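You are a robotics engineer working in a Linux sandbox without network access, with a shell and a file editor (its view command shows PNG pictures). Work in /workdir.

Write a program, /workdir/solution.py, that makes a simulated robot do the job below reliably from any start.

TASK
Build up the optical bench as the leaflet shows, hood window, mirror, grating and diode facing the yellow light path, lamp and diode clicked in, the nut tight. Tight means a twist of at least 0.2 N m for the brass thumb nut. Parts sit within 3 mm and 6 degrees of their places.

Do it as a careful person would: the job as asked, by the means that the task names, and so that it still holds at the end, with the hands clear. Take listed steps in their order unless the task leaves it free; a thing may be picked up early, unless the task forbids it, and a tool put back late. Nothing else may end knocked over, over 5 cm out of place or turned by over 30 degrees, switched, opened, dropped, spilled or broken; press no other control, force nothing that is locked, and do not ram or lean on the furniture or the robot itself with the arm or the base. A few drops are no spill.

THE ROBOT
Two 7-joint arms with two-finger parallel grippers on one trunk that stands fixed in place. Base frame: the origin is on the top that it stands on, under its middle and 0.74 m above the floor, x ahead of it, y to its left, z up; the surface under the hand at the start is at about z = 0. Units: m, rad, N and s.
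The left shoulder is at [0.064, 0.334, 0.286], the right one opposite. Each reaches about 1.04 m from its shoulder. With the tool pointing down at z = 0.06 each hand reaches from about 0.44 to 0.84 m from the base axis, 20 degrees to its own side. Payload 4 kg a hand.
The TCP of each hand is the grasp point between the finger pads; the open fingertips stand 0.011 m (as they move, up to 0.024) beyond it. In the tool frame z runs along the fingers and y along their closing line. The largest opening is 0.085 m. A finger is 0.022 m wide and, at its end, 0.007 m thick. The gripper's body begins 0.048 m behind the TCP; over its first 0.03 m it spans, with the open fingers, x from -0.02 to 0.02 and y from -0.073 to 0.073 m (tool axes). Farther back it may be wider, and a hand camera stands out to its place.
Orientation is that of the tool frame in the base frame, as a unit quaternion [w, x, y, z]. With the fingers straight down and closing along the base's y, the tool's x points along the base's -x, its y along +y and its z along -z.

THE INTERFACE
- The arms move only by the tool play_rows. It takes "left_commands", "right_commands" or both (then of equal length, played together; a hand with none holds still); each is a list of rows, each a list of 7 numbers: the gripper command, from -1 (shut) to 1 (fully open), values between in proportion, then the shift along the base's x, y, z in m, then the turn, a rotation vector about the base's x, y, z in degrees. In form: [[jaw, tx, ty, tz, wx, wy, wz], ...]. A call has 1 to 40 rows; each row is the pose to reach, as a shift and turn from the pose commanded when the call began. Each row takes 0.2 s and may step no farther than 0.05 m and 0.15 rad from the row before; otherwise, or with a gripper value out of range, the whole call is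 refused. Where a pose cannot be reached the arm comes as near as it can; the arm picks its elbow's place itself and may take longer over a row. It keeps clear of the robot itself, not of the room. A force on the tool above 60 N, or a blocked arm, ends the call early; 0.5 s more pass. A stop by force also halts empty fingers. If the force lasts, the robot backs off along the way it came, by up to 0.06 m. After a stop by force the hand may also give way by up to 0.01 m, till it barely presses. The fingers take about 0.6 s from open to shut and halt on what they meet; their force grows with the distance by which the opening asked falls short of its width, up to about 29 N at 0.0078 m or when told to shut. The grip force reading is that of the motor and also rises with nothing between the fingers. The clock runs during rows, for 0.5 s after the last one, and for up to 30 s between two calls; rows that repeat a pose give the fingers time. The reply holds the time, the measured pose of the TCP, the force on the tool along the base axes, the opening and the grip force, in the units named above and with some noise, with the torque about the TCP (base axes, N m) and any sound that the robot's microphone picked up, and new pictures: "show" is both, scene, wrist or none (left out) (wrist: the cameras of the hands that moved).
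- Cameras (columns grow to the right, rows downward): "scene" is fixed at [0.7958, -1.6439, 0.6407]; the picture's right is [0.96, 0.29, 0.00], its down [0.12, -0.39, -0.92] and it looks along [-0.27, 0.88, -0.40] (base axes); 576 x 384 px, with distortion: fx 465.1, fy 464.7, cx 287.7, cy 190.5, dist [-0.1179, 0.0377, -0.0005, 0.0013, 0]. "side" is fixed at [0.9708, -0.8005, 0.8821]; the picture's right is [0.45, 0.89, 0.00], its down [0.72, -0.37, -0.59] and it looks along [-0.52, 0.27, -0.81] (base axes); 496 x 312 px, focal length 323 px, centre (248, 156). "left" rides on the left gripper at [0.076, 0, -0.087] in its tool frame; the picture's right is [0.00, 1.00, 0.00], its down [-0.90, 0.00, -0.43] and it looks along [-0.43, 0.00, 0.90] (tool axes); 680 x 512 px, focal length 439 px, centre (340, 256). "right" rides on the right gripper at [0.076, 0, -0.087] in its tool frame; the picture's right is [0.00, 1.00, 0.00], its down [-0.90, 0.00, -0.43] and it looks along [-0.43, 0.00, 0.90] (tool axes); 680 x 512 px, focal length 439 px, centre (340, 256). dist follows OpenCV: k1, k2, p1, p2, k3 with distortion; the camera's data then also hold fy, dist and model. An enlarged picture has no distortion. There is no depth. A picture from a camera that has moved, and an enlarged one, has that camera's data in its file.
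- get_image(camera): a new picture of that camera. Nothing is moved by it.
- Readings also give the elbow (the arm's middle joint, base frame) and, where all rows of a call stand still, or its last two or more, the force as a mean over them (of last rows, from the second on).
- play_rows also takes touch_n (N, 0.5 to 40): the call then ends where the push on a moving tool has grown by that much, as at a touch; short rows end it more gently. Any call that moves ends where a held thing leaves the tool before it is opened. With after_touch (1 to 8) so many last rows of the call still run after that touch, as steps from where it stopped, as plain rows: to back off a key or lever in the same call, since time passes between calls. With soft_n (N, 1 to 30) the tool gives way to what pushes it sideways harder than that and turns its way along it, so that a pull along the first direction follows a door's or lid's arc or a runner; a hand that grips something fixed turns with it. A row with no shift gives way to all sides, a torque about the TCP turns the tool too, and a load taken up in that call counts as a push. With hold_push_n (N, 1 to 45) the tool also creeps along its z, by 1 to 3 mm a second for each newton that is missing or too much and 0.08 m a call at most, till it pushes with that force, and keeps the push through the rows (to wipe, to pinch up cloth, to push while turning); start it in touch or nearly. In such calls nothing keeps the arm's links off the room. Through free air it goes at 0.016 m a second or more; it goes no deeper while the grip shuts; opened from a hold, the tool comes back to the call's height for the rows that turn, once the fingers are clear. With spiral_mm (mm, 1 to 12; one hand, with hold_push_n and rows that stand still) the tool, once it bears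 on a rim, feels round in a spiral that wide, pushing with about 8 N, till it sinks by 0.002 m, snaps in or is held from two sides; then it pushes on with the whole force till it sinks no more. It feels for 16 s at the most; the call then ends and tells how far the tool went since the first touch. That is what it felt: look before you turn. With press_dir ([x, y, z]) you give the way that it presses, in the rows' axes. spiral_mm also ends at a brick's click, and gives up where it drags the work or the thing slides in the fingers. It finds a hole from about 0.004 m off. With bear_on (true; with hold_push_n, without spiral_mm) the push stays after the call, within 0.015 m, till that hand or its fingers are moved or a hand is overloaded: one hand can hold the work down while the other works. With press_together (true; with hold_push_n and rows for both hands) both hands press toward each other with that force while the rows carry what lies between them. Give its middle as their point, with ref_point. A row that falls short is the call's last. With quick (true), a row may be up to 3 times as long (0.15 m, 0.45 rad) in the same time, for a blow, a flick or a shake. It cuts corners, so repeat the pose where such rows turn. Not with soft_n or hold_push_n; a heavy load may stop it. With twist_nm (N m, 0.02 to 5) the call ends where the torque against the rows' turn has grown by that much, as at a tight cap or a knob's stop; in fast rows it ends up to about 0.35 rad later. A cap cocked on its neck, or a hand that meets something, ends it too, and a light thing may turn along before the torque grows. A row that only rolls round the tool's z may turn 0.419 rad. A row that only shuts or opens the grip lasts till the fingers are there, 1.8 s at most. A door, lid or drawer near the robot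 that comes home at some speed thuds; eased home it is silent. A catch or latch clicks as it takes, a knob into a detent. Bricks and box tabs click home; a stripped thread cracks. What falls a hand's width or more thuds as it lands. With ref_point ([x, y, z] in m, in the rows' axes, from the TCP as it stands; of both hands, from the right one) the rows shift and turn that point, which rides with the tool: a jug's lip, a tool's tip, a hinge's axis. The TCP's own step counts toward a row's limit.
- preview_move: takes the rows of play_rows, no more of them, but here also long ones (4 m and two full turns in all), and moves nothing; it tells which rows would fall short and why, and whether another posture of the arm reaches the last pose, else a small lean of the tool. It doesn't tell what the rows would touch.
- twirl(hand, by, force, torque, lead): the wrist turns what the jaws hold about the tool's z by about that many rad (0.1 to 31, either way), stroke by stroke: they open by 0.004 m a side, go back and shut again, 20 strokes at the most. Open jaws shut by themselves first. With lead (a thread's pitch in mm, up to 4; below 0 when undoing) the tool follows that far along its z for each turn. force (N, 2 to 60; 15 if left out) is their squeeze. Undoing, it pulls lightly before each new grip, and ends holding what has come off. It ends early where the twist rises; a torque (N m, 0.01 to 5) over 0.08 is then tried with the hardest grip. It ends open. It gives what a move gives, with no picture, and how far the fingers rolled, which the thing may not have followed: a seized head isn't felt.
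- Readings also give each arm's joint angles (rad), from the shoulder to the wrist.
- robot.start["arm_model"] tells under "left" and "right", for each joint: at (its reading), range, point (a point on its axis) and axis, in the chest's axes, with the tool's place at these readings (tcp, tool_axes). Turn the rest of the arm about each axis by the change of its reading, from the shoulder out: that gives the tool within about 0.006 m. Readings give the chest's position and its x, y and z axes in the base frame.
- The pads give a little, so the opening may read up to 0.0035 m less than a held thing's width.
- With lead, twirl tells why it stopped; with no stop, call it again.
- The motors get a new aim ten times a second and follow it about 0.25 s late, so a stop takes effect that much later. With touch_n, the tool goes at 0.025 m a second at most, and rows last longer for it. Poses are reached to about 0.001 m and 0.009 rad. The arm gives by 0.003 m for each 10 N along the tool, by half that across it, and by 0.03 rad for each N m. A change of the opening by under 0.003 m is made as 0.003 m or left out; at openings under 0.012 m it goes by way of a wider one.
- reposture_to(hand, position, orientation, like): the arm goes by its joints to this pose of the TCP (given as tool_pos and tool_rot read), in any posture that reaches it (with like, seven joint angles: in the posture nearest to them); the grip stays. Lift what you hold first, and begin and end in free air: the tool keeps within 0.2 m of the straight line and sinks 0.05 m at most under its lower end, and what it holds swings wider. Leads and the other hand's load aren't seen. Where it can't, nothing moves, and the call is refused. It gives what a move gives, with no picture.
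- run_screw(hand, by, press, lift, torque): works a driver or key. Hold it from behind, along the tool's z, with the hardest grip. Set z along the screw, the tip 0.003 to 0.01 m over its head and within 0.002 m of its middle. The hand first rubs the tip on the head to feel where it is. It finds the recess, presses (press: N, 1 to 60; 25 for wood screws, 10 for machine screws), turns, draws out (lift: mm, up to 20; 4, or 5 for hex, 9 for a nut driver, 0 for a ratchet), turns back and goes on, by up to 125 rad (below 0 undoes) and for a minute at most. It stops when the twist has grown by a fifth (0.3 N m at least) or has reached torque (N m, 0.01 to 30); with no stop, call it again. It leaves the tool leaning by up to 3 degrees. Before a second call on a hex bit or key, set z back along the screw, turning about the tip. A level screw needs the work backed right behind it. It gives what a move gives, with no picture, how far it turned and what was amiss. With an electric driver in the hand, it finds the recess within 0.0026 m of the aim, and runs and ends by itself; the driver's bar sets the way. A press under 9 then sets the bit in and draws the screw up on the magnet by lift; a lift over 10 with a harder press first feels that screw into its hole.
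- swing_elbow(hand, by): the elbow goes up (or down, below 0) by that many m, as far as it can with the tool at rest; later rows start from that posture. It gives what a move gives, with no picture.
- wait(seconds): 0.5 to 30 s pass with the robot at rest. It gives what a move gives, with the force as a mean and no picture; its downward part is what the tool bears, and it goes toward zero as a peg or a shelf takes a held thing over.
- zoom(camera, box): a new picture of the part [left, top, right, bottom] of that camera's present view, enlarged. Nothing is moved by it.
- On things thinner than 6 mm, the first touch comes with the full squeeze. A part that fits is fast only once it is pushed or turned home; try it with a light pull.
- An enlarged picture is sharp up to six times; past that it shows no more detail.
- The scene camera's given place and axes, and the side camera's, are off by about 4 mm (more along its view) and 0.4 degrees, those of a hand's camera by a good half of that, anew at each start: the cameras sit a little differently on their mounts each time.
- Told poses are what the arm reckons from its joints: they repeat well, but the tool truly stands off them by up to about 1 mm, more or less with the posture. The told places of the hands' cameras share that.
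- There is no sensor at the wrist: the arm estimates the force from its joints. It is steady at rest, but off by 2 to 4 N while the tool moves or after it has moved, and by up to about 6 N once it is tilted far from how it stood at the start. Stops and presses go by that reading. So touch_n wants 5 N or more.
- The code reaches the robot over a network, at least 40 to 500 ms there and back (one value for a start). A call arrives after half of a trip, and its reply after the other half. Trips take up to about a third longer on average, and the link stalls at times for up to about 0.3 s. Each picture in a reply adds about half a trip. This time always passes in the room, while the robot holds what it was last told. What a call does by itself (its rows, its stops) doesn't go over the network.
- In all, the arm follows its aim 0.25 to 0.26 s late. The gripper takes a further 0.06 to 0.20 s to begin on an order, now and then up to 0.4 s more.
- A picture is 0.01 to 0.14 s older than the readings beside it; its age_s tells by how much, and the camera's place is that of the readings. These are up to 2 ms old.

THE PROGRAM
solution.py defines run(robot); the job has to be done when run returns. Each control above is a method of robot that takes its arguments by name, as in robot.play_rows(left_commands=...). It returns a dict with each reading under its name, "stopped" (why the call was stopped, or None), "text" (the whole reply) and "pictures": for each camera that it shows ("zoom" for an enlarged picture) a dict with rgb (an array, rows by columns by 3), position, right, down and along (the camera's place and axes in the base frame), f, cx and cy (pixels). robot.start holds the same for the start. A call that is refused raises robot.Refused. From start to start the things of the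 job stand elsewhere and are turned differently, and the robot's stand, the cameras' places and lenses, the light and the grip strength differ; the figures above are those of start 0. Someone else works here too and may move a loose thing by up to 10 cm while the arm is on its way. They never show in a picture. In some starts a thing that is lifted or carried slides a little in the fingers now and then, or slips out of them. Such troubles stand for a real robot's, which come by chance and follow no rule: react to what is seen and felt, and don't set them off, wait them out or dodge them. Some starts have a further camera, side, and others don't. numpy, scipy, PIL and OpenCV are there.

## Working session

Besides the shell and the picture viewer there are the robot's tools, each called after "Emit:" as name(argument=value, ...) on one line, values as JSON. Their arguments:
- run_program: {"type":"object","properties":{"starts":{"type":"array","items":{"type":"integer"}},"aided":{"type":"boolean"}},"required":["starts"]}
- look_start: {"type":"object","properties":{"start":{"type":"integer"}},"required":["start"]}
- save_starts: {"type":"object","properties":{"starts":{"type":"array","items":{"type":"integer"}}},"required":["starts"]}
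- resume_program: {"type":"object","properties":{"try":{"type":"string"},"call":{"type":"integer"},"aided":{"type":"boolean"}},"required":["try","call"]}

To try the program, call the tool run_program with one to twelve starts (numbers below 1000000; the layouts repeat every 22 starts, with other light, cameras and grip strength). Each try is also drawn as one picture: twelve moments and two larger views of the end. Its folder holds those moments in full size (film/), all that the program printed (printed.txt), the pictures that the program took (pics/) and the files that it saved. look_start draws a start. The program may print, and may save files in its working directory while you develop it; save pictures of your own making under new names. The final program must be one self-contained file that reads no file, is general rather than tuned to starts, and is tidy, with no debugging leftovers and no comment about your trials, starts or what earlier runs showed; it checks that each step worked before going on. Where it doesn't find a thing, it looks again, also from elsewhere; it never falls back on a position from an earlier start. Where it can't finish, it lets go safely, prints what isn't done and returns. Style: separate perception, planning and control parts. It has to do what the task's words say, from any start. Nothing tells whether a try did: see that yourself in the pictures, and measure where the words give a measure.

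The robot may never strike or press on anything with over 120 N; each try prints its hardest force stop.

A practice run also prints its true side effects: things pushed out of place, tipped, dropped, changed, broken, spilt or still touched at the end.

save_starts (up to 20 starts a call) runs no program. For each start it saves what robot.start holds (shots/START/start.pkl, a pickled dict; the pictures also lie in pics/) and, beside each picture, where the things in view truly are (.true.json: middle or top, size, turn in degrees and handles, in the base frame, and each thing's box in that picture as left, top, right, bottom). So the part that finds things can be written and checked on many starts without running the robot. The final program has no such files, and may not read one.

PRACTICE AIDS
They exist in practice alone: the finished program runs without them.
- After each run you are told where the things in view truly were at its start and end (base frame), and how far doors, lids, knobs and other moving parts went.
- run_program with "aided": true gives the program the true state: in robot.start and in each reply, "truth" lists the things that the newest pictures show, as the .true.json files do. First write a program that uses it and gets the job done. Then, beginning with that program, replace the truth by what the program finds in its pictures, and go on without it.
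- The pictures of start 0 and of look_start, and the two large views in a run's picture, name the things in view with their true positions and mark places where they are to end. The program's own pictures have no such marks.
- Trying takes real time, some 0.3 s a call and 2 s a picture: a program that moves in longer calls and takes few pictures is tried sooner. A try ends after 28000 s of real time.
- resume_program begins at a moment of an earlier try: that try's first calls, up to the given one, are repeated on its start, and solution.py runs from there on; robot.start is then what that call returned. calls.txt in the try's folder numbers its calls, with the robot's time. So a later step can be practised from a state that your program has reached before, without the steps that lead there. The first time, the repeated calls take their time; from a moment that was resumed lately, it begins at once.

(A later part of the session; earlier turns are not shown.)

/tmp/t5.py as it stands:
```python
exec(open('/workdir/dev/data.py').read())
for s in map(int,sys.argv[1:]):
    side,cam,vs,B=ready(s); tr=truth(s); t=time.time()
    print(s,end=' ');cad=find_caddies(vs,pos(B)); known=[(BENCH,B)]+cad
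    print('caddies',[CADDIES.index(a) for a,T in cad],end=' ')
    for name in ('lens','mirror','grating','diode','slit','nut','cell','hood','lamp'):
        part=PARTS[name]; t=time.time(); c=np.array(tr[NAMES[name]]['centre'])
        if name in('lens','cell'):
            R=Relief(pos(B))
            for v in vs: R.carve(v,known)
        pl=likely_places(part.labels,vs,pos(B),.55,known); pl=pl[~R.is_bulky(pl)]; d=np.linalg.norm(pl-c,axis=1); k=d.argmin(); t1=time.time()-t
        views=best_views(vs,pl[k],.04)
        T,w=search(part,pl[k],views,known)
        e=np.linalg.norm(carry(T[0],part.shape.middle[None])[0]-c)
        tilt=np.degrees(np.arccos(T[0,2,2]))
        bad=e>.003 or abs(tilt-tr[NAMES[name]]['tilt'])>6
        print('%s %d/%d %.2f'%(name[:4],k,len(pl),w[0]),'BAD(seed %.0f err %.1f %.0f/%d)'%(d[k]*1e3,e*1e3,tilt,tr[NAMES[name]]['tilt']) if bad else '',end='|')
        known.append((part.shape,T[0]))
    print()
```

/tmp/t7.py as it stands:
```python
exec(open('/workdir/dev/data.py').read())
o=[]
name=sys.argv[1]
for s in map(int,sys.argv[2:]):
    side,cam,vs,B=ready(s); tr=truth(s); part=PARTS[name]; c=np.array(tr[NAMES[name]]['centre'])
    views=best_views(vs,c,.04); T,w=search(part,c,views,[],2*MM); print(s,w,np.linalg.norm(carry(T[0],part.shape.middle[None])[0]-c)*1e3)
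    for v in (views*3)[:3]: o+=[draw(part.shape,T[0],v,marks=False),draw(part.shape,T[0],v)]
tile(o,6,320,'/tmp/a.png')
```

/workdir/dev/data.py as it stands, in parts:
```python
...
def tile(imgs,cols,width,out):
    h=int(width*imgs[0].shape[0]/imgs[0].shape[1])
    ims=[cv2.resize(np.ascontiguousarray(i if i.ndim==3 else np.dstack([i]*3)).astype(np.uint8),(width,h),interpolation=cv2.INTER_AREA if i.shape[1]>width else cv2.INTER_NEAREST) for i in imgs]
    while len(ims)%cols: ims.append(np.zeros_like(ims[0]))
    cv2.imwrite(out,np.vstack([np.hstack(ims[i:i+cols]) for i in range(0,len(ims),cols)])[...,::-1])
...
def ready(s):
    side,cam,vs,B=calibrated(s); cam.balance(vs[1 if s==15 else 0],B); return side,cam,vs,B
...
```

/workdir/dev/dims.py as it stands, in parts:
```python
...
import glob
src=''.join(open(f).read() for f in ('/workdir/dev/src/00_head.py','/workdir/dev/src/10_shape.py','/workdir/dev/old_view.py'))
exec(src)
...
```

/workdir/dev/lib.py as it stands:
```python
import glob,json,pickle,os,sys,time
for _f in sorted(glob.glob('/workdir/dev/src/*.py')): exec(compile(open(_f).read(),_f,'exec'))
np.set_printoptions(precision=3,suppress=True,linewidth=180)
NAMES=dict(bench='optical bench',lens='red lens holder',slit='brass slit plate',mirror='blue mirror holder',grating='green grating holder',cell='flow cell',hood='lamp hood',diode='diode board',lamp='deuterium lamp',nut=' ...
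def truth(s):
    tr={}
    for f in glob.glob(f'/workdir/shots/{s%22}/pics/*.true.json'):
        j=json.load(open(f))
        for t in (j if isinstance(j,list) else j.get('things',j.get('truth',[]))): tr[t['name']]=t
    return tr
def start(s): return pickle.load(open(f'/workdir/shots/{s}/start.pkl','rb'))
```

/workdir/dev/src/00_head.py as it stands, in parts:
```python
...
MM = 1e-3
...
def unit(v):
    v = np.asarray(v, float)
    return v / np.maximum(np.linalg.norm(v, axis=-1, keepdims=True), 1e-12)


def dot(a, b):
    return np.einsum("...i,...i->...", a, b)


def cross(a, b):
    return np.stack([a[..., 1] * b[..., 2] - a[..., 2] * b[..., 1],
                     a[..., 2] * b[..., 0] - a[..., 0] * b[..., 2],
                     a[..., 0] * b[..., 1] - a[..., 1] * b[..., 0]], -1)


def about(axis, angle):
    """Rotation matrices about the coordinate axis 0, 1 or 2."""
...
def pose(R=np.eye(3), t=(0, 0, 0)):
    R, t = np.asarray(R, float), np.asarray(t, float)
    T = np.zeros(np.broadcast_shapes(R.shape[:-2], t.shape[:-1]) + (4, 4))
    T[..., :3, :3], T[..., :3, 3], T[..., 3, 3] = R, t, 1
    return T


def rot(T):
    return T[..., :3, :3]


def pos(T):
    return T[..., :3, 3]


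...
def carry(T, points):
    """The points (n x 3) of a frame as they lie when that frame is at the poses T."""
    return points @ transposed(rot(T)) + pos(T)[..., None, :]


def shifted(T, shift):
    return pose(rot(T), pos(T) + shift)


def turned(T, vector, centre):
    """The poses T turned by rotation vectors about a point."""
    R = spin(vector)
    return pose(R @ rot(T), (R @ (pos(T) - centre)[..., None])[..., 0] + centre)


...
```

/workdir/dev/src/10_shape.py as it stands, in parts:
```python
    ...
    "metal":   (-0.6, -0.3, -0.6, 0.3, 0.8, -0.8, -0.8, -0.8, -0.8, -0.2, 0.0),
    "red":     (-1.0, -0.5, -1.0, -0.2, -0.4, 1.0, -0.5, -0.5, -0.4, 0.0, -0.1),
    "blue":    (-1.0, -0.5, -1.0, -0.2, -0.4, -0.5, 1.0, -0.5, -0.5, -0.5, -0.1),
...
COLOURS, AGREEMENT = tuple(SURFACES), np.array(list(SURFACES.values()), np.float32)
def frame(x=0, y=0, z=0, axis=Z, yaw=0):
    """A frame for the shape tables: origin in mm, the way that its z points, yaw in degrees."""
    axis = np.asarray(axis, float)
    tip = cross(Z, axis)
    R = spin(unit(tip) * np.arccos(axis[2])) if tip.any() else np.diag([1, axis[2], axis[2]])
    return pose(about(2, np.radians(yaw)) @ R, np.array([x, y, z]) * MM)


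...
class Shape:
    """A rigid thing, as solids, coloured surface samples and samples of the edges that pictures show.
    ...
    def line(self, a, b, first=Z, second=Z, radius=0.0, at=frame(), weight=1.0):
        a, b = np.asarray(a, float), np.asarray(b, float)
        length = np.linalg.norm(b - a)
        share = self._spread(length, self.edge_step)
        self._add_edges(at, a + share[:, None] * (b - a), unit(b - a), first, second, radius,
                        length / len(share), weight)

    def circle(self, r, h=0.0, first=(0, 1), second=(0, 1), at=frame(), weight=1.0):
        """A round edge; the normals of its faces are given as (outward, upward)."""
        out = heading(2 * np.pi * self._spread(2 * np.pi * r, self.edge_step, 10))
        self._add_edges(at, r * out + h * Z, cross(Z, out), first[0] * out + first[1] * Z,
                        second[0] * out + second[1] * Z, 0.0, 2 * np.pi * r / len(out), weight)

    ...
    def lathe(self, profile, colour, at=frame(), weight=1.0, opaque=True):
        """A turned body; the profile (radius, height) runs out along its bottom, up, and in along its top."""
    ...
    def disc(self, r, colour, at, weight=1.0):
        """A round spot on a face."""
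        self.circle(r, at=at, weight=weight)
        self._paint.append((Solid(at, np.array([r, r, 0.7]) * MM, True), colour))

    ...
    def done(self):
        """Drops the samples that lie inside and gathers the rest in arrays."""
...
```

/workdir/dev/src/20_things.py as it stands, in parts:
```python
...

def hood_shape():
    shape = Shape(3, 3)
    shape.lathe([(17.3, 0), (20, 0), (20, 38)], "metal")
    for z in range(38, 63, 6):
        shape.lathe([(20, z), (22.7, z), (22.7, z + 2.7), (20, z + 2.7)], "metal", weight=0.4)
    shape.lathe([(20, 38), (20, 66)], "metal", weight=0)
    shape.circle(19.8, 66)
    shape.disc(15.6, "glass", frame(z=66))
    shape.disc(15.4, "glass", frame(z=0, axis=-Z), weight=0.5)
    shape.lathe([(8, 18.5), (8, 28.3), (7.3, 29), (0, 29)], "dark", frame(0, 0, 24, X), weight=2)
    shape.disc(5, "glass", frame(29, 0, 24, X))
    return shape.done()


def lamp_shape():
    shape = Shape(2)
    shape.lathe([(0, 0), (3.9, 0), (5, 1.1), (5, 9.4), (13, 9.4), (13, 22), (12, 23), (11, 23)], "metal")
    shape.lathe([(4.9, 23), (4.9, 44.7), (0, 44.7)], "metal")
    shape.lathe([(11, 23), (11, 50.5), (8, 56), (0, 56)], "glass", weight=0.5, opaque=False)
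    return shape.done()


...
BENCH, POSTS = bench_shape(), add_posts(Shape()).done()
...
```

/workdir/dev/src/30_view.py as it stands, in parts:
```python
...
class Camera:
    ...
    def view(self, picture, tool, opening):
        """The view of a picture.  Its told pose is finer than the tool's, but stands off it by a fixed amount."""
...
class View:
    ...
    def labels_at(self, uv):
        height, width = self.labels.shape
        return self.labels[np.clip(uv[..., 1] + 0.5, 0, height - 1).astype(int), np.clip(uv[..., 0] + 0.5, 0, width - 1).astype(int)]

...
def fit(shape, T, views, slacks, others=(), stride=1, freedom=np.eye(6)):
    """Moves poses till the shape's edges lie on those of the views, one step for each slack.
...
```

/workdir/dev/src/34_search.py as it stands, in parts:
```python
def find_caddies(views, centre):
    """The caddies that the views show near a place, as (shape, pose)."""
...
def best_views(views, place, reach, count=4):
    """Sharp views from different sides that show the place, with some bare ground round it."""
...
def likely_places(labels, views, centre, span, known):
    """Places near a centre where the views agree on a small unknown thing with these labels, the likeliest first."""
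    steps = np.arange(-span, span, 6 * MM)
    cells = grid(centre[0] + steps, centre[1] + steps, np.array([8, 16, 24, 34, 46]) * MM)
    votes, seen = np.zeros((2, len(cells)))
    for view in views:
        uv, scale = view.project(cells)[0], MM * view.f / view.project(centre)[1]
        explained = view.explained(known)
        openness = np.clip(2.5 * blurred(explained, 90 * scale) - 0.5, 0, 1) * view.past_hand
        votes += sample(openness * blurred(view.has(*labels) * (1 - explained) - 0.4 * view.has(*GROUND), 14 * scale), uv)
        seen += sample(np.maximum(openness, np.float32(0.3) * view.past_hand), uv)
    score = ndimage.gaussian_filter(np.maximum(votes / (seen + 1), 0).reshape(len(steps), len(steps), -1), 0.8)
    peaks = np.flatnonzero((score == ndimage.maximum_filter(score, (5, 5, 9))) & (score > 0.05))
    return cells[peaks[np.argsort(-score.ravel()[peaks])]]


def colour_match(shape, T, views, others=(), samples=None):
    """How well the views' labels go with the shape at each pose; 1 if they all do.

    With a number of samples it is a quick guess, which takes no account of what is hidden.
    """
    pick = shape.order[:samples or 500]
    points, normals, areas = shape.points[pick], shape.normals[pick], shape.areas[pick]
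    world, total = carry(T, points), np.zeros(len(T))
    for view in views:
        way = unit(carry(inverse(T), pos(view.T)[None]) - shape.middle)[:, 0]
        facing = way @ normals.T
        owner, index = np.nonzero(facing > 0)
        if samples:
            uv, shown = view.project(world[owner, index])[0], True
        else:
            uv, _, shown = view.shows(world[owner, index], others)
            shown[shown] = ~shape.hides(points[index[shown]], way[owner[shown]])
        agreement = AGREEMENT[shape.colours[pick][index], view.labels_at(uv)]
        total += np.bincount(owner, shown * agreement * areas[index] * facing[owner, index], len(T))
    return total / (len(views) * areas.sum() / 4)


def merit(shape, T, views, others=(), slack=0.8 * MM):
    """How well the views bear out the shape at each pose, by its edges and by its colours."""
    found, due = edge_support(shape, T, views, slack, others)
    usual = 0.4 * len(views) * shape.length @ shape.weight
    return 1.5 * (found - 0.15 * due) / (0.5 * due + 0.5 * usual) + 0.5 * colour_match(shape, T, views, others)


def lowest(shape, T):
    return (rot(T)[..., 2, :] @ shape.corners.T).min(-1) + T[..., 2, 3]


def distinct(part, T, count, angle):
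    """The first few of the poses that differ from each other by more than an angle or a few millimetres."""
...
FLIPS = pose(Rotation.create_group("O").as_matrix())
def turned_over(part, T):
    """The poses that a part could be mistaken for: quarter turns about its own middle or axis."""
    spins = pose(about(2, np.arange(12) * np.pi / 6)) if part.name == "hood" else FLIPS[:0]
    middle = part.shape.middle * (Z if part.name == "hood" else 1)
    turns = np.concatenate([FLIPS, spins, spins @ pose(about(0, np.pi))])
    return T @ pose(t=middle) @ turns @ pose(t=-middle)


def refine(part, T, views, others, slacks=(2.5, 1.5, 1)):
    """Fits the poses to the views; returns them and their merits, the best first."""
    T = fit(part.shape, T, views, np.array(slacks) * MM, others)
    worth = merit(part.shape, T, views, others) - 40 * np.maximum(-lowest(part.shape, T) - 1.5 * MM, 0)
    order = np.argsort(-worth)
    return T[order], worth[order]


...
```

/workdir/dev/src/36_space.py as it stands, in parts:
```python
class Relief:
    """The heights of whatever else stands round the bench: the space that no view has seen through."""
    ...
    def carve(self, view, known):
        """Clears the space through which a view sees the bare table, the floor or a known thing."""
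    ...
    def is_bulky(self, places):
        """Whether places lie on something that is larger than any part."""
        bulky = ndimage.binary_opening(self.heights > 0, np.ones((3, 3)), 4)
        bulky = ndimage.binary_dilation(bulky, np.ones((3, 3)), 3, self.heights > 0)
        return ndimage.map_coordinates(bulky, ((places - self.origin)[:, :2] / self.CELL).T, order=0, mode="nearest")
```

View /tmp/a.png

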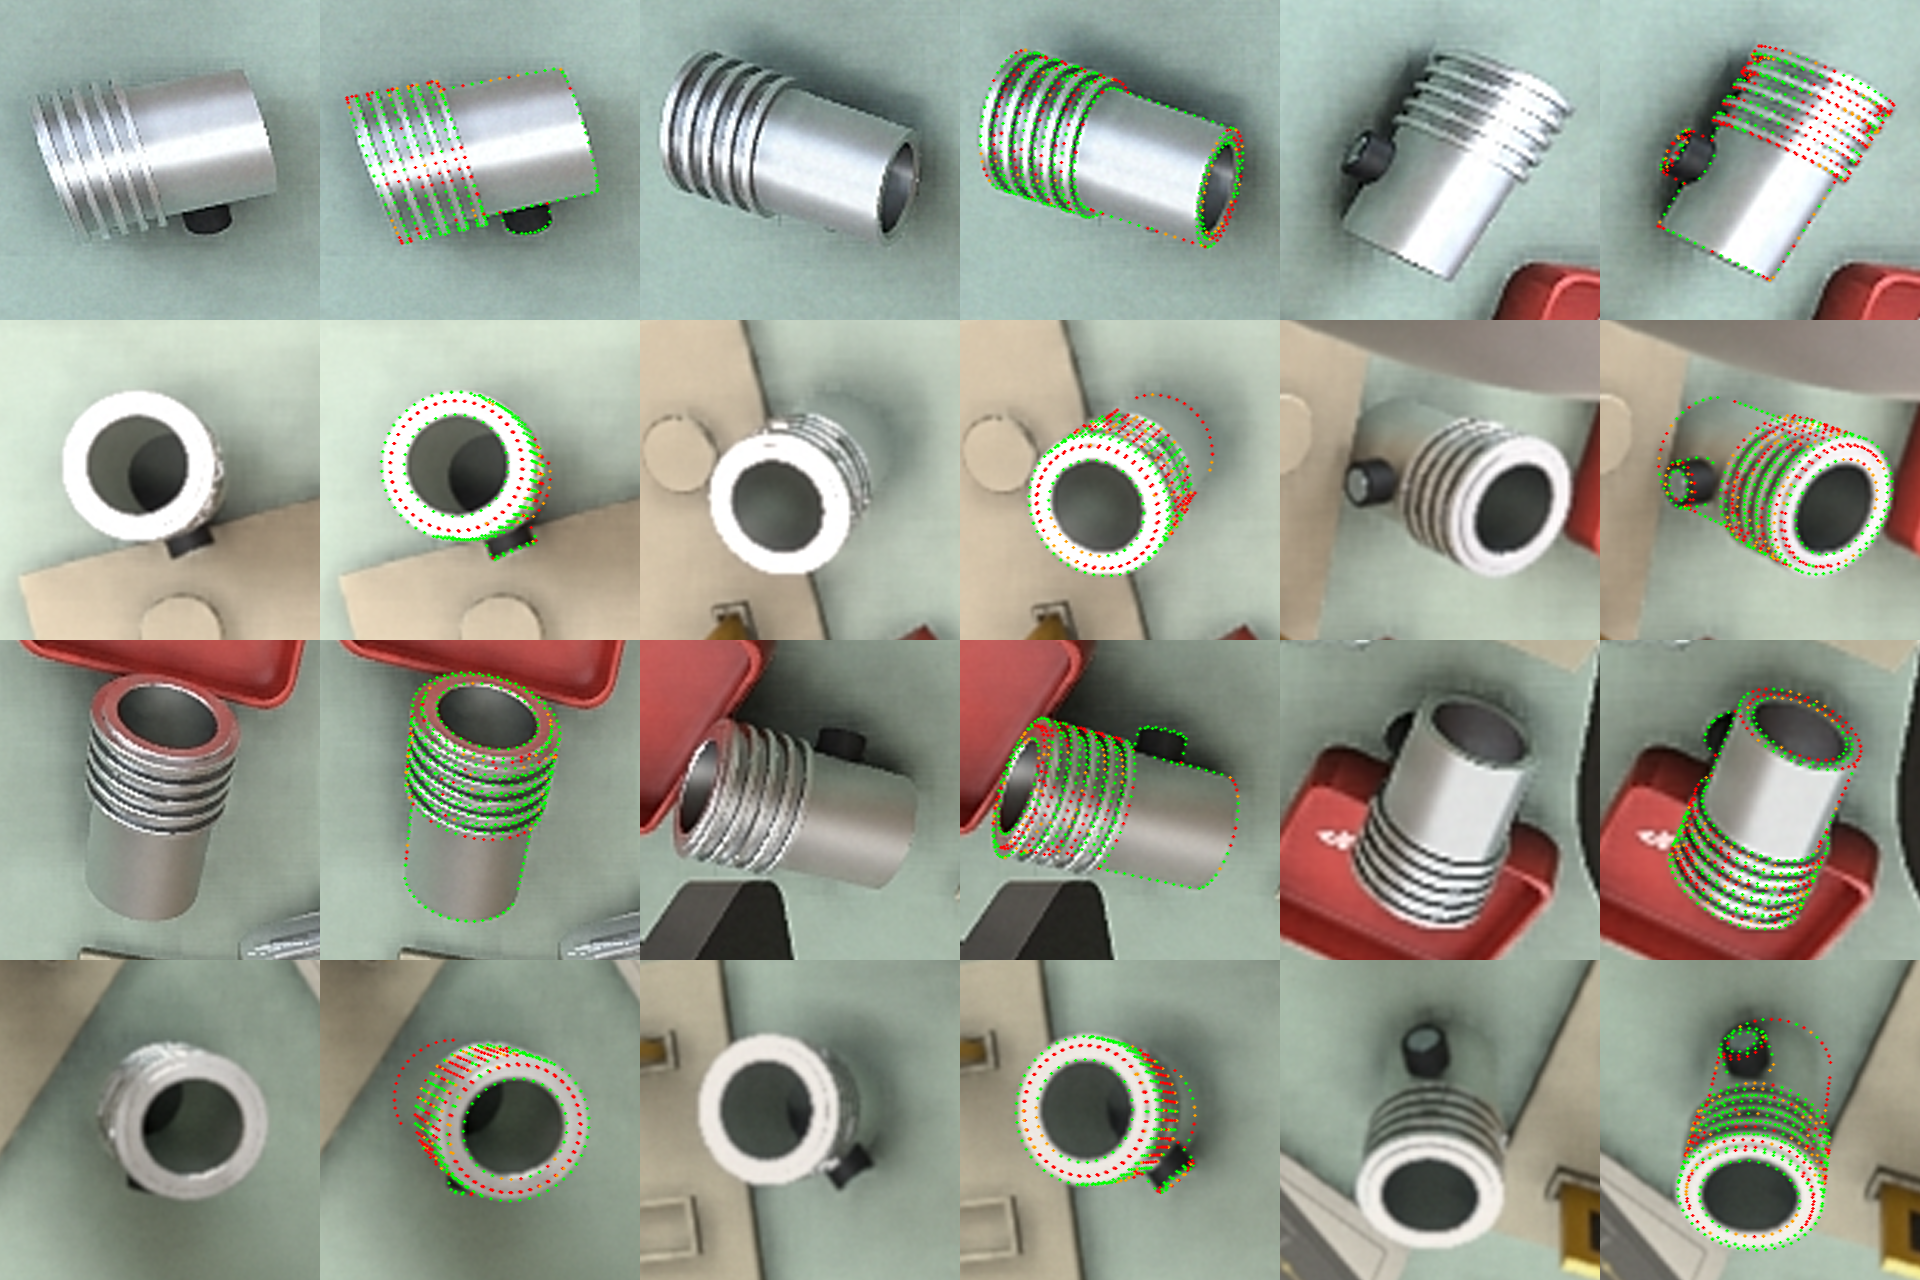

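```bash
cd /workdir && python3 - <<'E'
p='/workdir/dev/src/10_shape.py'; s=open(p).read()
s=s.replace('''    "red":     (''','''    "mirroring": (0.2, 0.1, 0.2, 0.2, 0.4, 0.0, 0.0, 0.0, 0.0, 0.0, 0.1),
    "hole":    (0.0, 0.3, 0.0, 1.0, 0.1, -0.3, -0.3, -0.3, -0.3, 0.0, 0.0),
    "red":     (''')
open(p,'w').write(s)
p='/workdir/dev/src/20_things.py'; s=open(p).read()
a=s.index('def hood_shape'); b=s.index('def lamp_shape')
s=s[:a]+'''def hood_shape():
    shape = Shape(3, 3)
    shape.lathe([(17.3, 0), (20, 0), (20, 38)], "metal", weight=0)
    shape.lathe([(20, 38), (20, 66), (0, 66)], "metal", weight=0)
    shape.circle(17.3, 0, (0, -1), (0, -1))
    shape.circle(20, 0, (0, -1), (1, 0))
    for a, b in ((0, 38), (38, 0)):
        shape.line(a * Z, b * Z, 0 * Z, 0 * Z, 20)
    for z in range(38, 63, 6):
        shape.lathe([(20, z), (22.7, z), (22.7, z + 2.7), (20, z + 2.7)], "metal", weight=0)
        shape.circle(22.7, z, (0, -1), (1, 0), weight=0.6 if z == 38 else 0.25)
        shape.circle(22.7, z + 2.7, (1, 0), (0, 1), weight=1.0 if z == 62 else 0.25)
    shape.circle(19.8, 66, weight=0.2)
    shape.disc(15.6, "hole", frame(z=66), weight=1.5)
    shape.lathe([(0, 0), (17.3, 0)], "hole", weight=0)
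    shape.lathe([(8, 18.5), (8, 28.3), (7.3, 29), (0, 29)], "dark", frame(0, 0, 24, X), weight=2)
    shape.disc(5, "glass", frame(29, 0, 24, X))
    return shape.done()


'''+s[b:]
open(p,'w').write(s)
p='/workdir/dev/src/34_search.py'; s=open(p).read()
s=s.replace('''        agreement = AGREEMENT[shape.colours[pick][index], view.labels_at(uv)]
''','''        colours = shape.colours[pick][index]
        reflected = 2 * facing[owner, index] * (rot(T)[:, 2] @ normals.T)[owner, index] - dot(rot(T)[:, 2], way)[owner]
        colours[(colours == COLOURS.index("metal")) & (reflected < 0)] = COLOURS.index("mirroring")
        agreement = AGREEMENT[colours, view.labels_at(uv)]
''')
a=s.index('def refine(part')
s=s[:a]+'''def laid_flat(shape, T):
    """The poses turned so that their most upright axis is upright, standing on the table and on a caddy."""
    up = rot(T)[np.arange(len(T)), :, np.abs(rot(T)[:, 2]).argmax(1)]
    up = up * np.sign(up[:, 2:])
    T = turned(T, unit(cross(up, Z)) * np.arccos(np.minimum(up[:, 2:], 1)), carry(T, shape.middle[None])[:, 0])
    return np.concatenate([shifted(T, (level - lowest(shape, T))[:, None] * Z) for level in (0, 8 * MM)])


def jittered(shape, T, size, rng):
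    """The poses moved at random by about so much."""
    centres = carry(T, shape.middle[None])[:, 0]
    return shifted(turned(T, rng.normal(0, 0.6 * size / shape.reach, centres.shape), centres), rng.normal(0, 0.7 * size, centres.shape))


def refine(part, T, views, others=(), slacks=(2.5, 1.5, 1)):
    """Fits the poses to the views; returns them and their merits, the best first.  Lying flat counts a little."""
    shape, slacks = part.shape, np.array(slacks) * MM
    T = fit(shape, T, views, slacks, others)
    flat = laid_flat(shape, T)
    flat = flat[np.abs(carry(flat, shape.corners) - np.tile(carry(T, shape.corners), (2, 1, 1))).max((1, 2)) < 6 * MM]
    if len(flat):
        T = np.concatenate([fit(shape, distinct(part, flat, 12, 0.1), views, slacks[1:], others, freedom=FLAT), T])
    low = lowest(shape, T)
    is_flat = (np.abs(rot(T)[:, 2]).max(1) > 1 - 1e-9) & ((np.abs(low) < 1e-6) | (np.abs(low - 8 * MM) < 1e-6))
    worth = merit(shape, T, views, others, slacks[-1]) + 0.04 * is_flat - 40 * np.maximum(-low - 1.5 * MM, 0)
    order = np.argsort(-worth)
    return T[order], worth[order]


def guesses(part, place, views, spread=8 * MM):
    """Poses near a place at which the part's colours go well with the views, found by random climbing."""
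    shape, rng, count = part.shape, np.random.default_rng(1), 120 if part.is_round else 500
    R = Rotation.random(count, rng).as_matrix()
    R[::2] = about(2, rng.uniform(0, 2 * np.pi, count // 2)) @ rot(FLIPS[rng.integers(24, size=count // 2)])
    T = pose(R, place + rng.normal(0, spread, (count, 3)) - R @ shape.middle)
    T = shifted(T, (rng.uniform(0, 10 * MM, count) - lowest(shape, T))[:, None] * Z)
    worth = np.full(count, -np.inf)
    for size in np.geomspace(8 * MM, 1.5 * MM, 15):
        trial = jittered(shape, T, size, rng)
        low = lowest(shape, trial)
        gain = colour_match(shape, trial, views, samples=110) - 25 * (np.maximum(-low, 0) + np.maximum(low - 0.012, 0))
        T[gain > worth], worth = trial[gain > worth], np.maximum(gain, worth)
    return distinct(part, T[np.argsort(-worth)], 14 if part.is_round else 36, 0.35)


def search(part, T, views, others):
    """The poses of a part that the views bear out best, and their merits, starting from rough poses."""
    shape, rng = part.shape, np.random.default_rng(2)
    T, _ = refine(part, fit(shape, T, views, np.array([4, 3]) * MM, stride=2), views)
    T, _ = refine(part, distinct(part, np.concatenate([T[:3], turned_over(part, T[0])]), 50, 0.15), views)
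    T = distinct(part, T, 4, 0.15)
    T, _ = refine(part, np.concatenate([T, jittered(shape, T[[0, 0, 1 % len(T)] * 7], 4 * MM, rng)]), views)
    T, worth = refine(part, distinct(part, T, 5, 0.15), views, others, (1.5, 1, 0.8))
    return T, worth
'''
open(p,'w').write(s)
s=open('/tmp/t5.py').read()
s=s.replace('pl=pl[~R.is_bulky(pl)]','pl=pl[np.argsort(np.arange(len(pl))+6*R.is_bulky(pl))]').replace('search(part,pl[k],views,known)','search(part,guesses(part,pl[k],views),views,known)').replace("    print()","    print()")
open('/tmp/t5.py','w').write(s)
s=open('/tmp/t7.py').read()
s=s.replace('search(part,c,views,[],2*MM)','search(part,guesses(part,c,views),views,[])')
open('/tmp/t7.py','w').write(s)
E
export OMP_NUM_THREADS=1 OPENBLAS_NUM_THREADS=1; time (python3 /tmp/t5.py 0 1 2 3 4 5 6 7 8 > /tmp/o1 & python3 /tmp/t5.py 9 10 11 12 13 14 15 16 17 > /tmp/o2; wait); cat /tmp/o1 /tmp/o2
```

```text
0 caddies [0, 1] lens 0/7 1.13 |mirr 0/2 1.00 |grat 0/3 1.03 |diod 0/2 1.24 |slit 1/2 0.84 |nut 0/1 1.28 |cell 3/50 0.84 |hood 1/49 0.92 |lamp 1/48 0.55 |
1 caddies [0, 1] lens 0/6 1.06 |mirr 0/1 1.46 |grat 0/2 1.26 |diod 0/1 1.33 |slit 1/4 1.03 |nut 0/3 1.39 |cell 0/51 0.93 |hood 3/50 0.62 |lamp 0/47 0.65 |
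2 caddies [0, 1] lens 0/6 0.97 |mirr 0/1 0.98 |grat 0/2 1.05 |diod 0/1 1.04 |slit 1/2 0.91 |nut 0/1 0.69 |cell 13/54 0.57 |hood 2/52 0.66 |lamp 0/50 0.41 |
3 caddies [0, 1] lens 0/7 1.16 |mirr 0/1 1.06 |grat 0/3 1.15 |diod 0/2 1.48 |slit 0/2 0.99 |nut 0/1 0.98 |cell 5/56 0.88 |hood 3/55 0.88 |lamp 0/55 0.58 |
4 caddies [0, 1] lens 0/8 1.03 |mirr 0/2 1.01 |grat 0/2 0.97 |diod 0/1 0.85 |slit 1/2 0.83 |nut 0/1 1.27 |cell 0/49 0.94 |hood 22/48 0.72 |lamp 0/46 0.53 |
5 caddies [0, 1] lens 0/10 1.30 |mirr 0/3 1.21 |grat 0/3 1.37 |diod 0/2 1.19 |slit 1/2 0.97 |nut 0/1 1.12 |cell 11/55 0.87 |hood 12/53 0.85 |lamp 1/55 0.44 |
6 caddies [0, 1] lens 0/7 1.01 |mirr 0/1 1.03 |grat 0/2 1.25 |diod 0/1 1.00 |slit 1/2 0.75 |nut 0/1 0.95 |cell 4/58 0.83 |hood 0/57 0.83 |lamp 2/59 0.46 |
7 caddies [0, 1] lens 0/7 1.09 |mirr 0/1 1.04 |grat 0/2 1.09 |diod 0/1 0.83 |slit 1/2 0.84 |nut 0/1 0.64 |cell 1/47 0.76 |hood 0/45 0.60 |lamp 1/45 0.41 |
8 caddies [0, 1] lens 0/8 0.88 |mirr 0/1 1.25 BAD(seed 5 err 1.4 85/95)|grat 0/2 0.96 |diod 0/1 1.11 |slit 1/2 0.91 |nut 0/1 1.26 |cell 0/71 0.83 |hood 0/70 0.78 |lamp 0/67 0.48 |
9 caddies [0, 1] lens 0/9 1.06 |mirr 0/1 1.05 |grat 0/2 1.09 |diod 0/1 0.91 |slit 1/2 0.95 |nut 0/1 0.92 |cell 0/57 0.91 |hood 0/56 0.87 |lamp 0/54 0.52 |
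10 caddies [0, 1] lens 0/9 1.11 |mirr 0/2 1.23 |grat 0/2 1.31 |diod 0/1 1.19 |slit 1/2 0.84 |nut 0/1 1.19 |cell 1/54 0.90 |hood 0/52 0.94 |lamp 0/51 0.57 |
11 caddies [1, 0] lens 0/7 1.02 |mirr 0/2 1.01 |grat 0/2 1.05 |diod 0/1 1.32 |slit 1/2 1.04 |nut 0/1 1.06 |cell 2/63 0.90 |hood 2/62 0.81 |lamp 1/61 0.58 |
12 caddies [0, 1] lens 0/8 1.01 |mirr 0/3 1.16 |grat 1/4 1.13 |diod 0/3 1.34 |slit 1/2 1.00 |nut 0/1 1.36 |cell 1/57 0.99 |hood 10/55 0.73 |lamp 1/54 0.55 |
13 caddies [1, 0] lens 0/6 1.14 |mirr 0/1 1.09 |grat 0/2 1.08 |diod 0/1 1.17 |slit 1/2 0.78 |nut 0/1 1.36 |cell 0/65 0.91 |hood 1/64 0.68 |lamp 0/64 0.52 |
14 caddies [0, 1] lens 0/9 0.97 |mirr 0/1 1.01 |grat 0/2 1.24 |diod 0/1 1.01 |slit 1/2 0.75 |nut 0/1 1.24 |cell 1/60 0.80 |hood 0/58 0.73 |lamp 0/59 0.43 |
15 caddies [1, 0] lens 0/8 1.02 |mirr 0/1 0.84 |grat 0/2 1.32 |diod 0/1 1.42 |slit 1/2 0.97 |nut 0/1 1.04 |cell 0/68 0.94 |hood 2/67 0.63 |lamp 6/66 0.52 |
16 caddies [0, 1] lens 0/9 1.11 |mirr 0/1 1.03 |grat 0/2 0.91 |diod 0/1 0.93 |slit 1/2 0.87 |nut 0/1 1.33 |cell 0/58 0.78 |hood 33/57 0.79 |lamp 2/54 0.46 |
17 caddies [0, 1] lens 0/6 1.11 |mirr 0/1 1.13 |grat 0/2 0.95 |diod 0/1 1.09 |slit 1/2 0.93 |nut 0/1 1.20 |cell 0/59 0.98 |hood 0/55 0.91 |lamp 0/54 0.58 |/tmp/t5.py:15: RuntimeWarning: invalid value encountered in arccos
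  tilt=np.degrees(np.arccos(T[0,2,2]))
/tmp/t5.py:15: RuntimeWarning: invalid value encountered in arccos
  tilt=np.degrees(np.arccos(T[0,2,2]))

real	1m30.303s
user	2m54.423s
sys	0m3.621s
```

```bash
cd /workdir && sed -i 's/np.array(\[8, 16, 24, 34, 46\]) \* MM/np.array([8, 16, 24, 34, 46, 64]) * MM/' dev/src/34_search.py && cat > /tmp/t8.py <<'E'
exec(open('/workdir/dev/data.py').read())
for s in map(int,sys.argv[1:]):
    side,cam,vs,B=ready(s); tr=truth(s); t=time.time()
    print(s,end=' ');cad=find_caddies(vs,pos(B)); known=[(BENCH,B)]+cad
    for name in ('lens','mirror','grating','diode','slit','nut','hood','cell','lamp'):
        part=PARTS[name]; t=time.time(); c=np.array(tr[NAMES[name]]['centre'])
        if name in('lens','hood'):
            R=Relief(pos(B))
            for v in vs: R.carve(v,known)
        pl=likely_places(part.labels,vs,pos(B),.5,known); pl=pl[np.argsort(np.arange(len(pl))+8*R.is_bulky(pl))]
        d=np.linalg.norm((pl-c)[:,:2],axis=1); false=[0]
        for p in pl[d>.05][:7 if part.labels==METAL else 3]:
            views=best_views(vs,p,.04)
            if len(views)<2: continue
            T,w=search(part,guesses(part,p,views),views,known); false.append(w[0])
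        views=best_views(vs,c,.04); T,w=search(part,guesses(part,c,views),views,known)
        print('%s %s %.2f/%.2f'%(name[:4],np.flatnonzero(d<.03)[:1],w[0],max(false)),end='|')
        known.append((part.shape,T[0]))
    print(flush=True)
E
export OMP_NUM_THREADS=1 OPENBLAS_NUM_THREADS=1; time (python3 /tmp/t8.py 0 2 4 5 7 8 > /tmp/o1 & python3 /tmp/t8.py 12 13 14 15 16 17 > /tmp/o2; wait); cat /tmp/o1 /tmp/o2
```

```text
0 lens [0] 1.12/0.58|mirr [0] 1.00/0.00|grat [0] 1.03/0.33|diod [0] 1.24/0.00|slit [1] 0.84/0.06|nut [0] 1.28/0.00|hood [0] 0.87/0.27|cell [3] 0.83/0.38|lamp [1] 0.53/0.33|
2 lens [0] 0.98/0.54|mirr [0] 0.98/0.00|grat [0] 1.05/0.19|diod [0] 1.04/0.00|slit [1] 0.91/0.08|nut [0] 0.70/0.00|hood [0] 0.66/0.26|cell [9] 0.57/0.35|lamp [0] 0.42/0.30|
4 lens [0] 1.03/0.54|mirr [0] 1.01/0.07|grat [0] 0.97/0.10|diod [0] 0.85/0.00|slit [1] 0.83/0.00|nut [0] 1.27/0.00|hood [3] 0.72/0.19|cell [1] 0.94/0.43|lamp [0] 0.53/0.30|
5 lens [0] 1.30/0.56|mirr [0] 1.21/0.11|grat [0] 1.37/0.13|diod [0] 1.19/0.00|slit [1] 0.97/0.06|nut [0] 1.13/0.00|hood [11] 0.85/0.26|cell [11] 0.87/0.36|lamp [1] 0.46/0.29|
7 lens [0] 1.11/0.53|mirr [0] 1.04/0.00|grat [0] 1.09/0.22|diod [0] 0.80/0.00|slit [1] 0.84/0.01|nut [0] 0.64/0.00|hood [0] 0.61/0.26|cell [0] 0.76/0.38|lamp [0] 0.40/0.29|
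8 lens [0] 0.88/0.51|mirr [0] 1.25/0.00|grat [0] 0.97/0.25|diod [0] 1.11/0.00|slit [1] 0.91/0.05|nut [0] 1.25/0.00|hood [1] 0.78/0.31|cell [0] 0.83/0.41|lamp [0] 0.46/0.28|
12 lens [0] 1.01/0.64|mirr [0] 1.16/0.00|grat [1] 1.13/0.38|diod [0] 1.34/0.07|slit [1] 1.01/0.08|nut [0] 1.36/0.00|hood [11] 0.82/0.32|cell [1] 0.99/0.39|lamp [2] 0.57/0.28|
13 lens [0] 1.14/0.51|mirr [0] 1.11/0.00|grat [0] 1.08/0.23|diod [0] 1.17/0.00|slit [1] 0.78/0.06|nut [0] 1.36/0.00|hood [2] 0.68/0.25|cell [0] 0.91/0.37|lamp [0] 0.51/0.25|
14 lens [0] 0.95/0.45|mirr [0] 1.01/0.00|grat [0] 1.24/0.06|diod [0] 1.01/0.00|slit [1] 0.75/0.00|nut [0] 1.24/0.00|hood [0] 0.73/0.19|cell [0] 0.79/0.36|lamp [0] 0.43/0.27|
15 lens [0] 0.98/0.48|mirr [0] 0.84/0.00|grat [0] 1.32/0.30|diod [0] 1.42/0.00|slit [1] 0.91/0.09|nut [0] 1.04/0.00|hood [1] 0.63/0.27|cell [0] 0.94/0.40|lamp [4] 0.50/0.27|
16 lens [0] 1.11/0.66|mirr [0] 1.03/0.00|grat [0] 0.91/0.12|diod [0] 0.93/0.00|slit [1] 0.88/0.02|nut [0] 1.33/0.00|hood [2] 0.79/0.18|cell [0] 0.79/0.34|lamp [2] 0.48/0.30|
17 lens [0] 1.11/0.50|mirr [0] 1.13/0.00|grat [0] 0.95/0.33|diod [0] 1.09/0.00|slit [1] 0.93/0.14|nut [0] 1.20/0.00|hood [0] 0.91/0.25|cell [0] 0.98/0.40|lamp [0] 0.57/0.32|
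real	2m51.229s
user	5m36.724s
sys	0m2.464s
```

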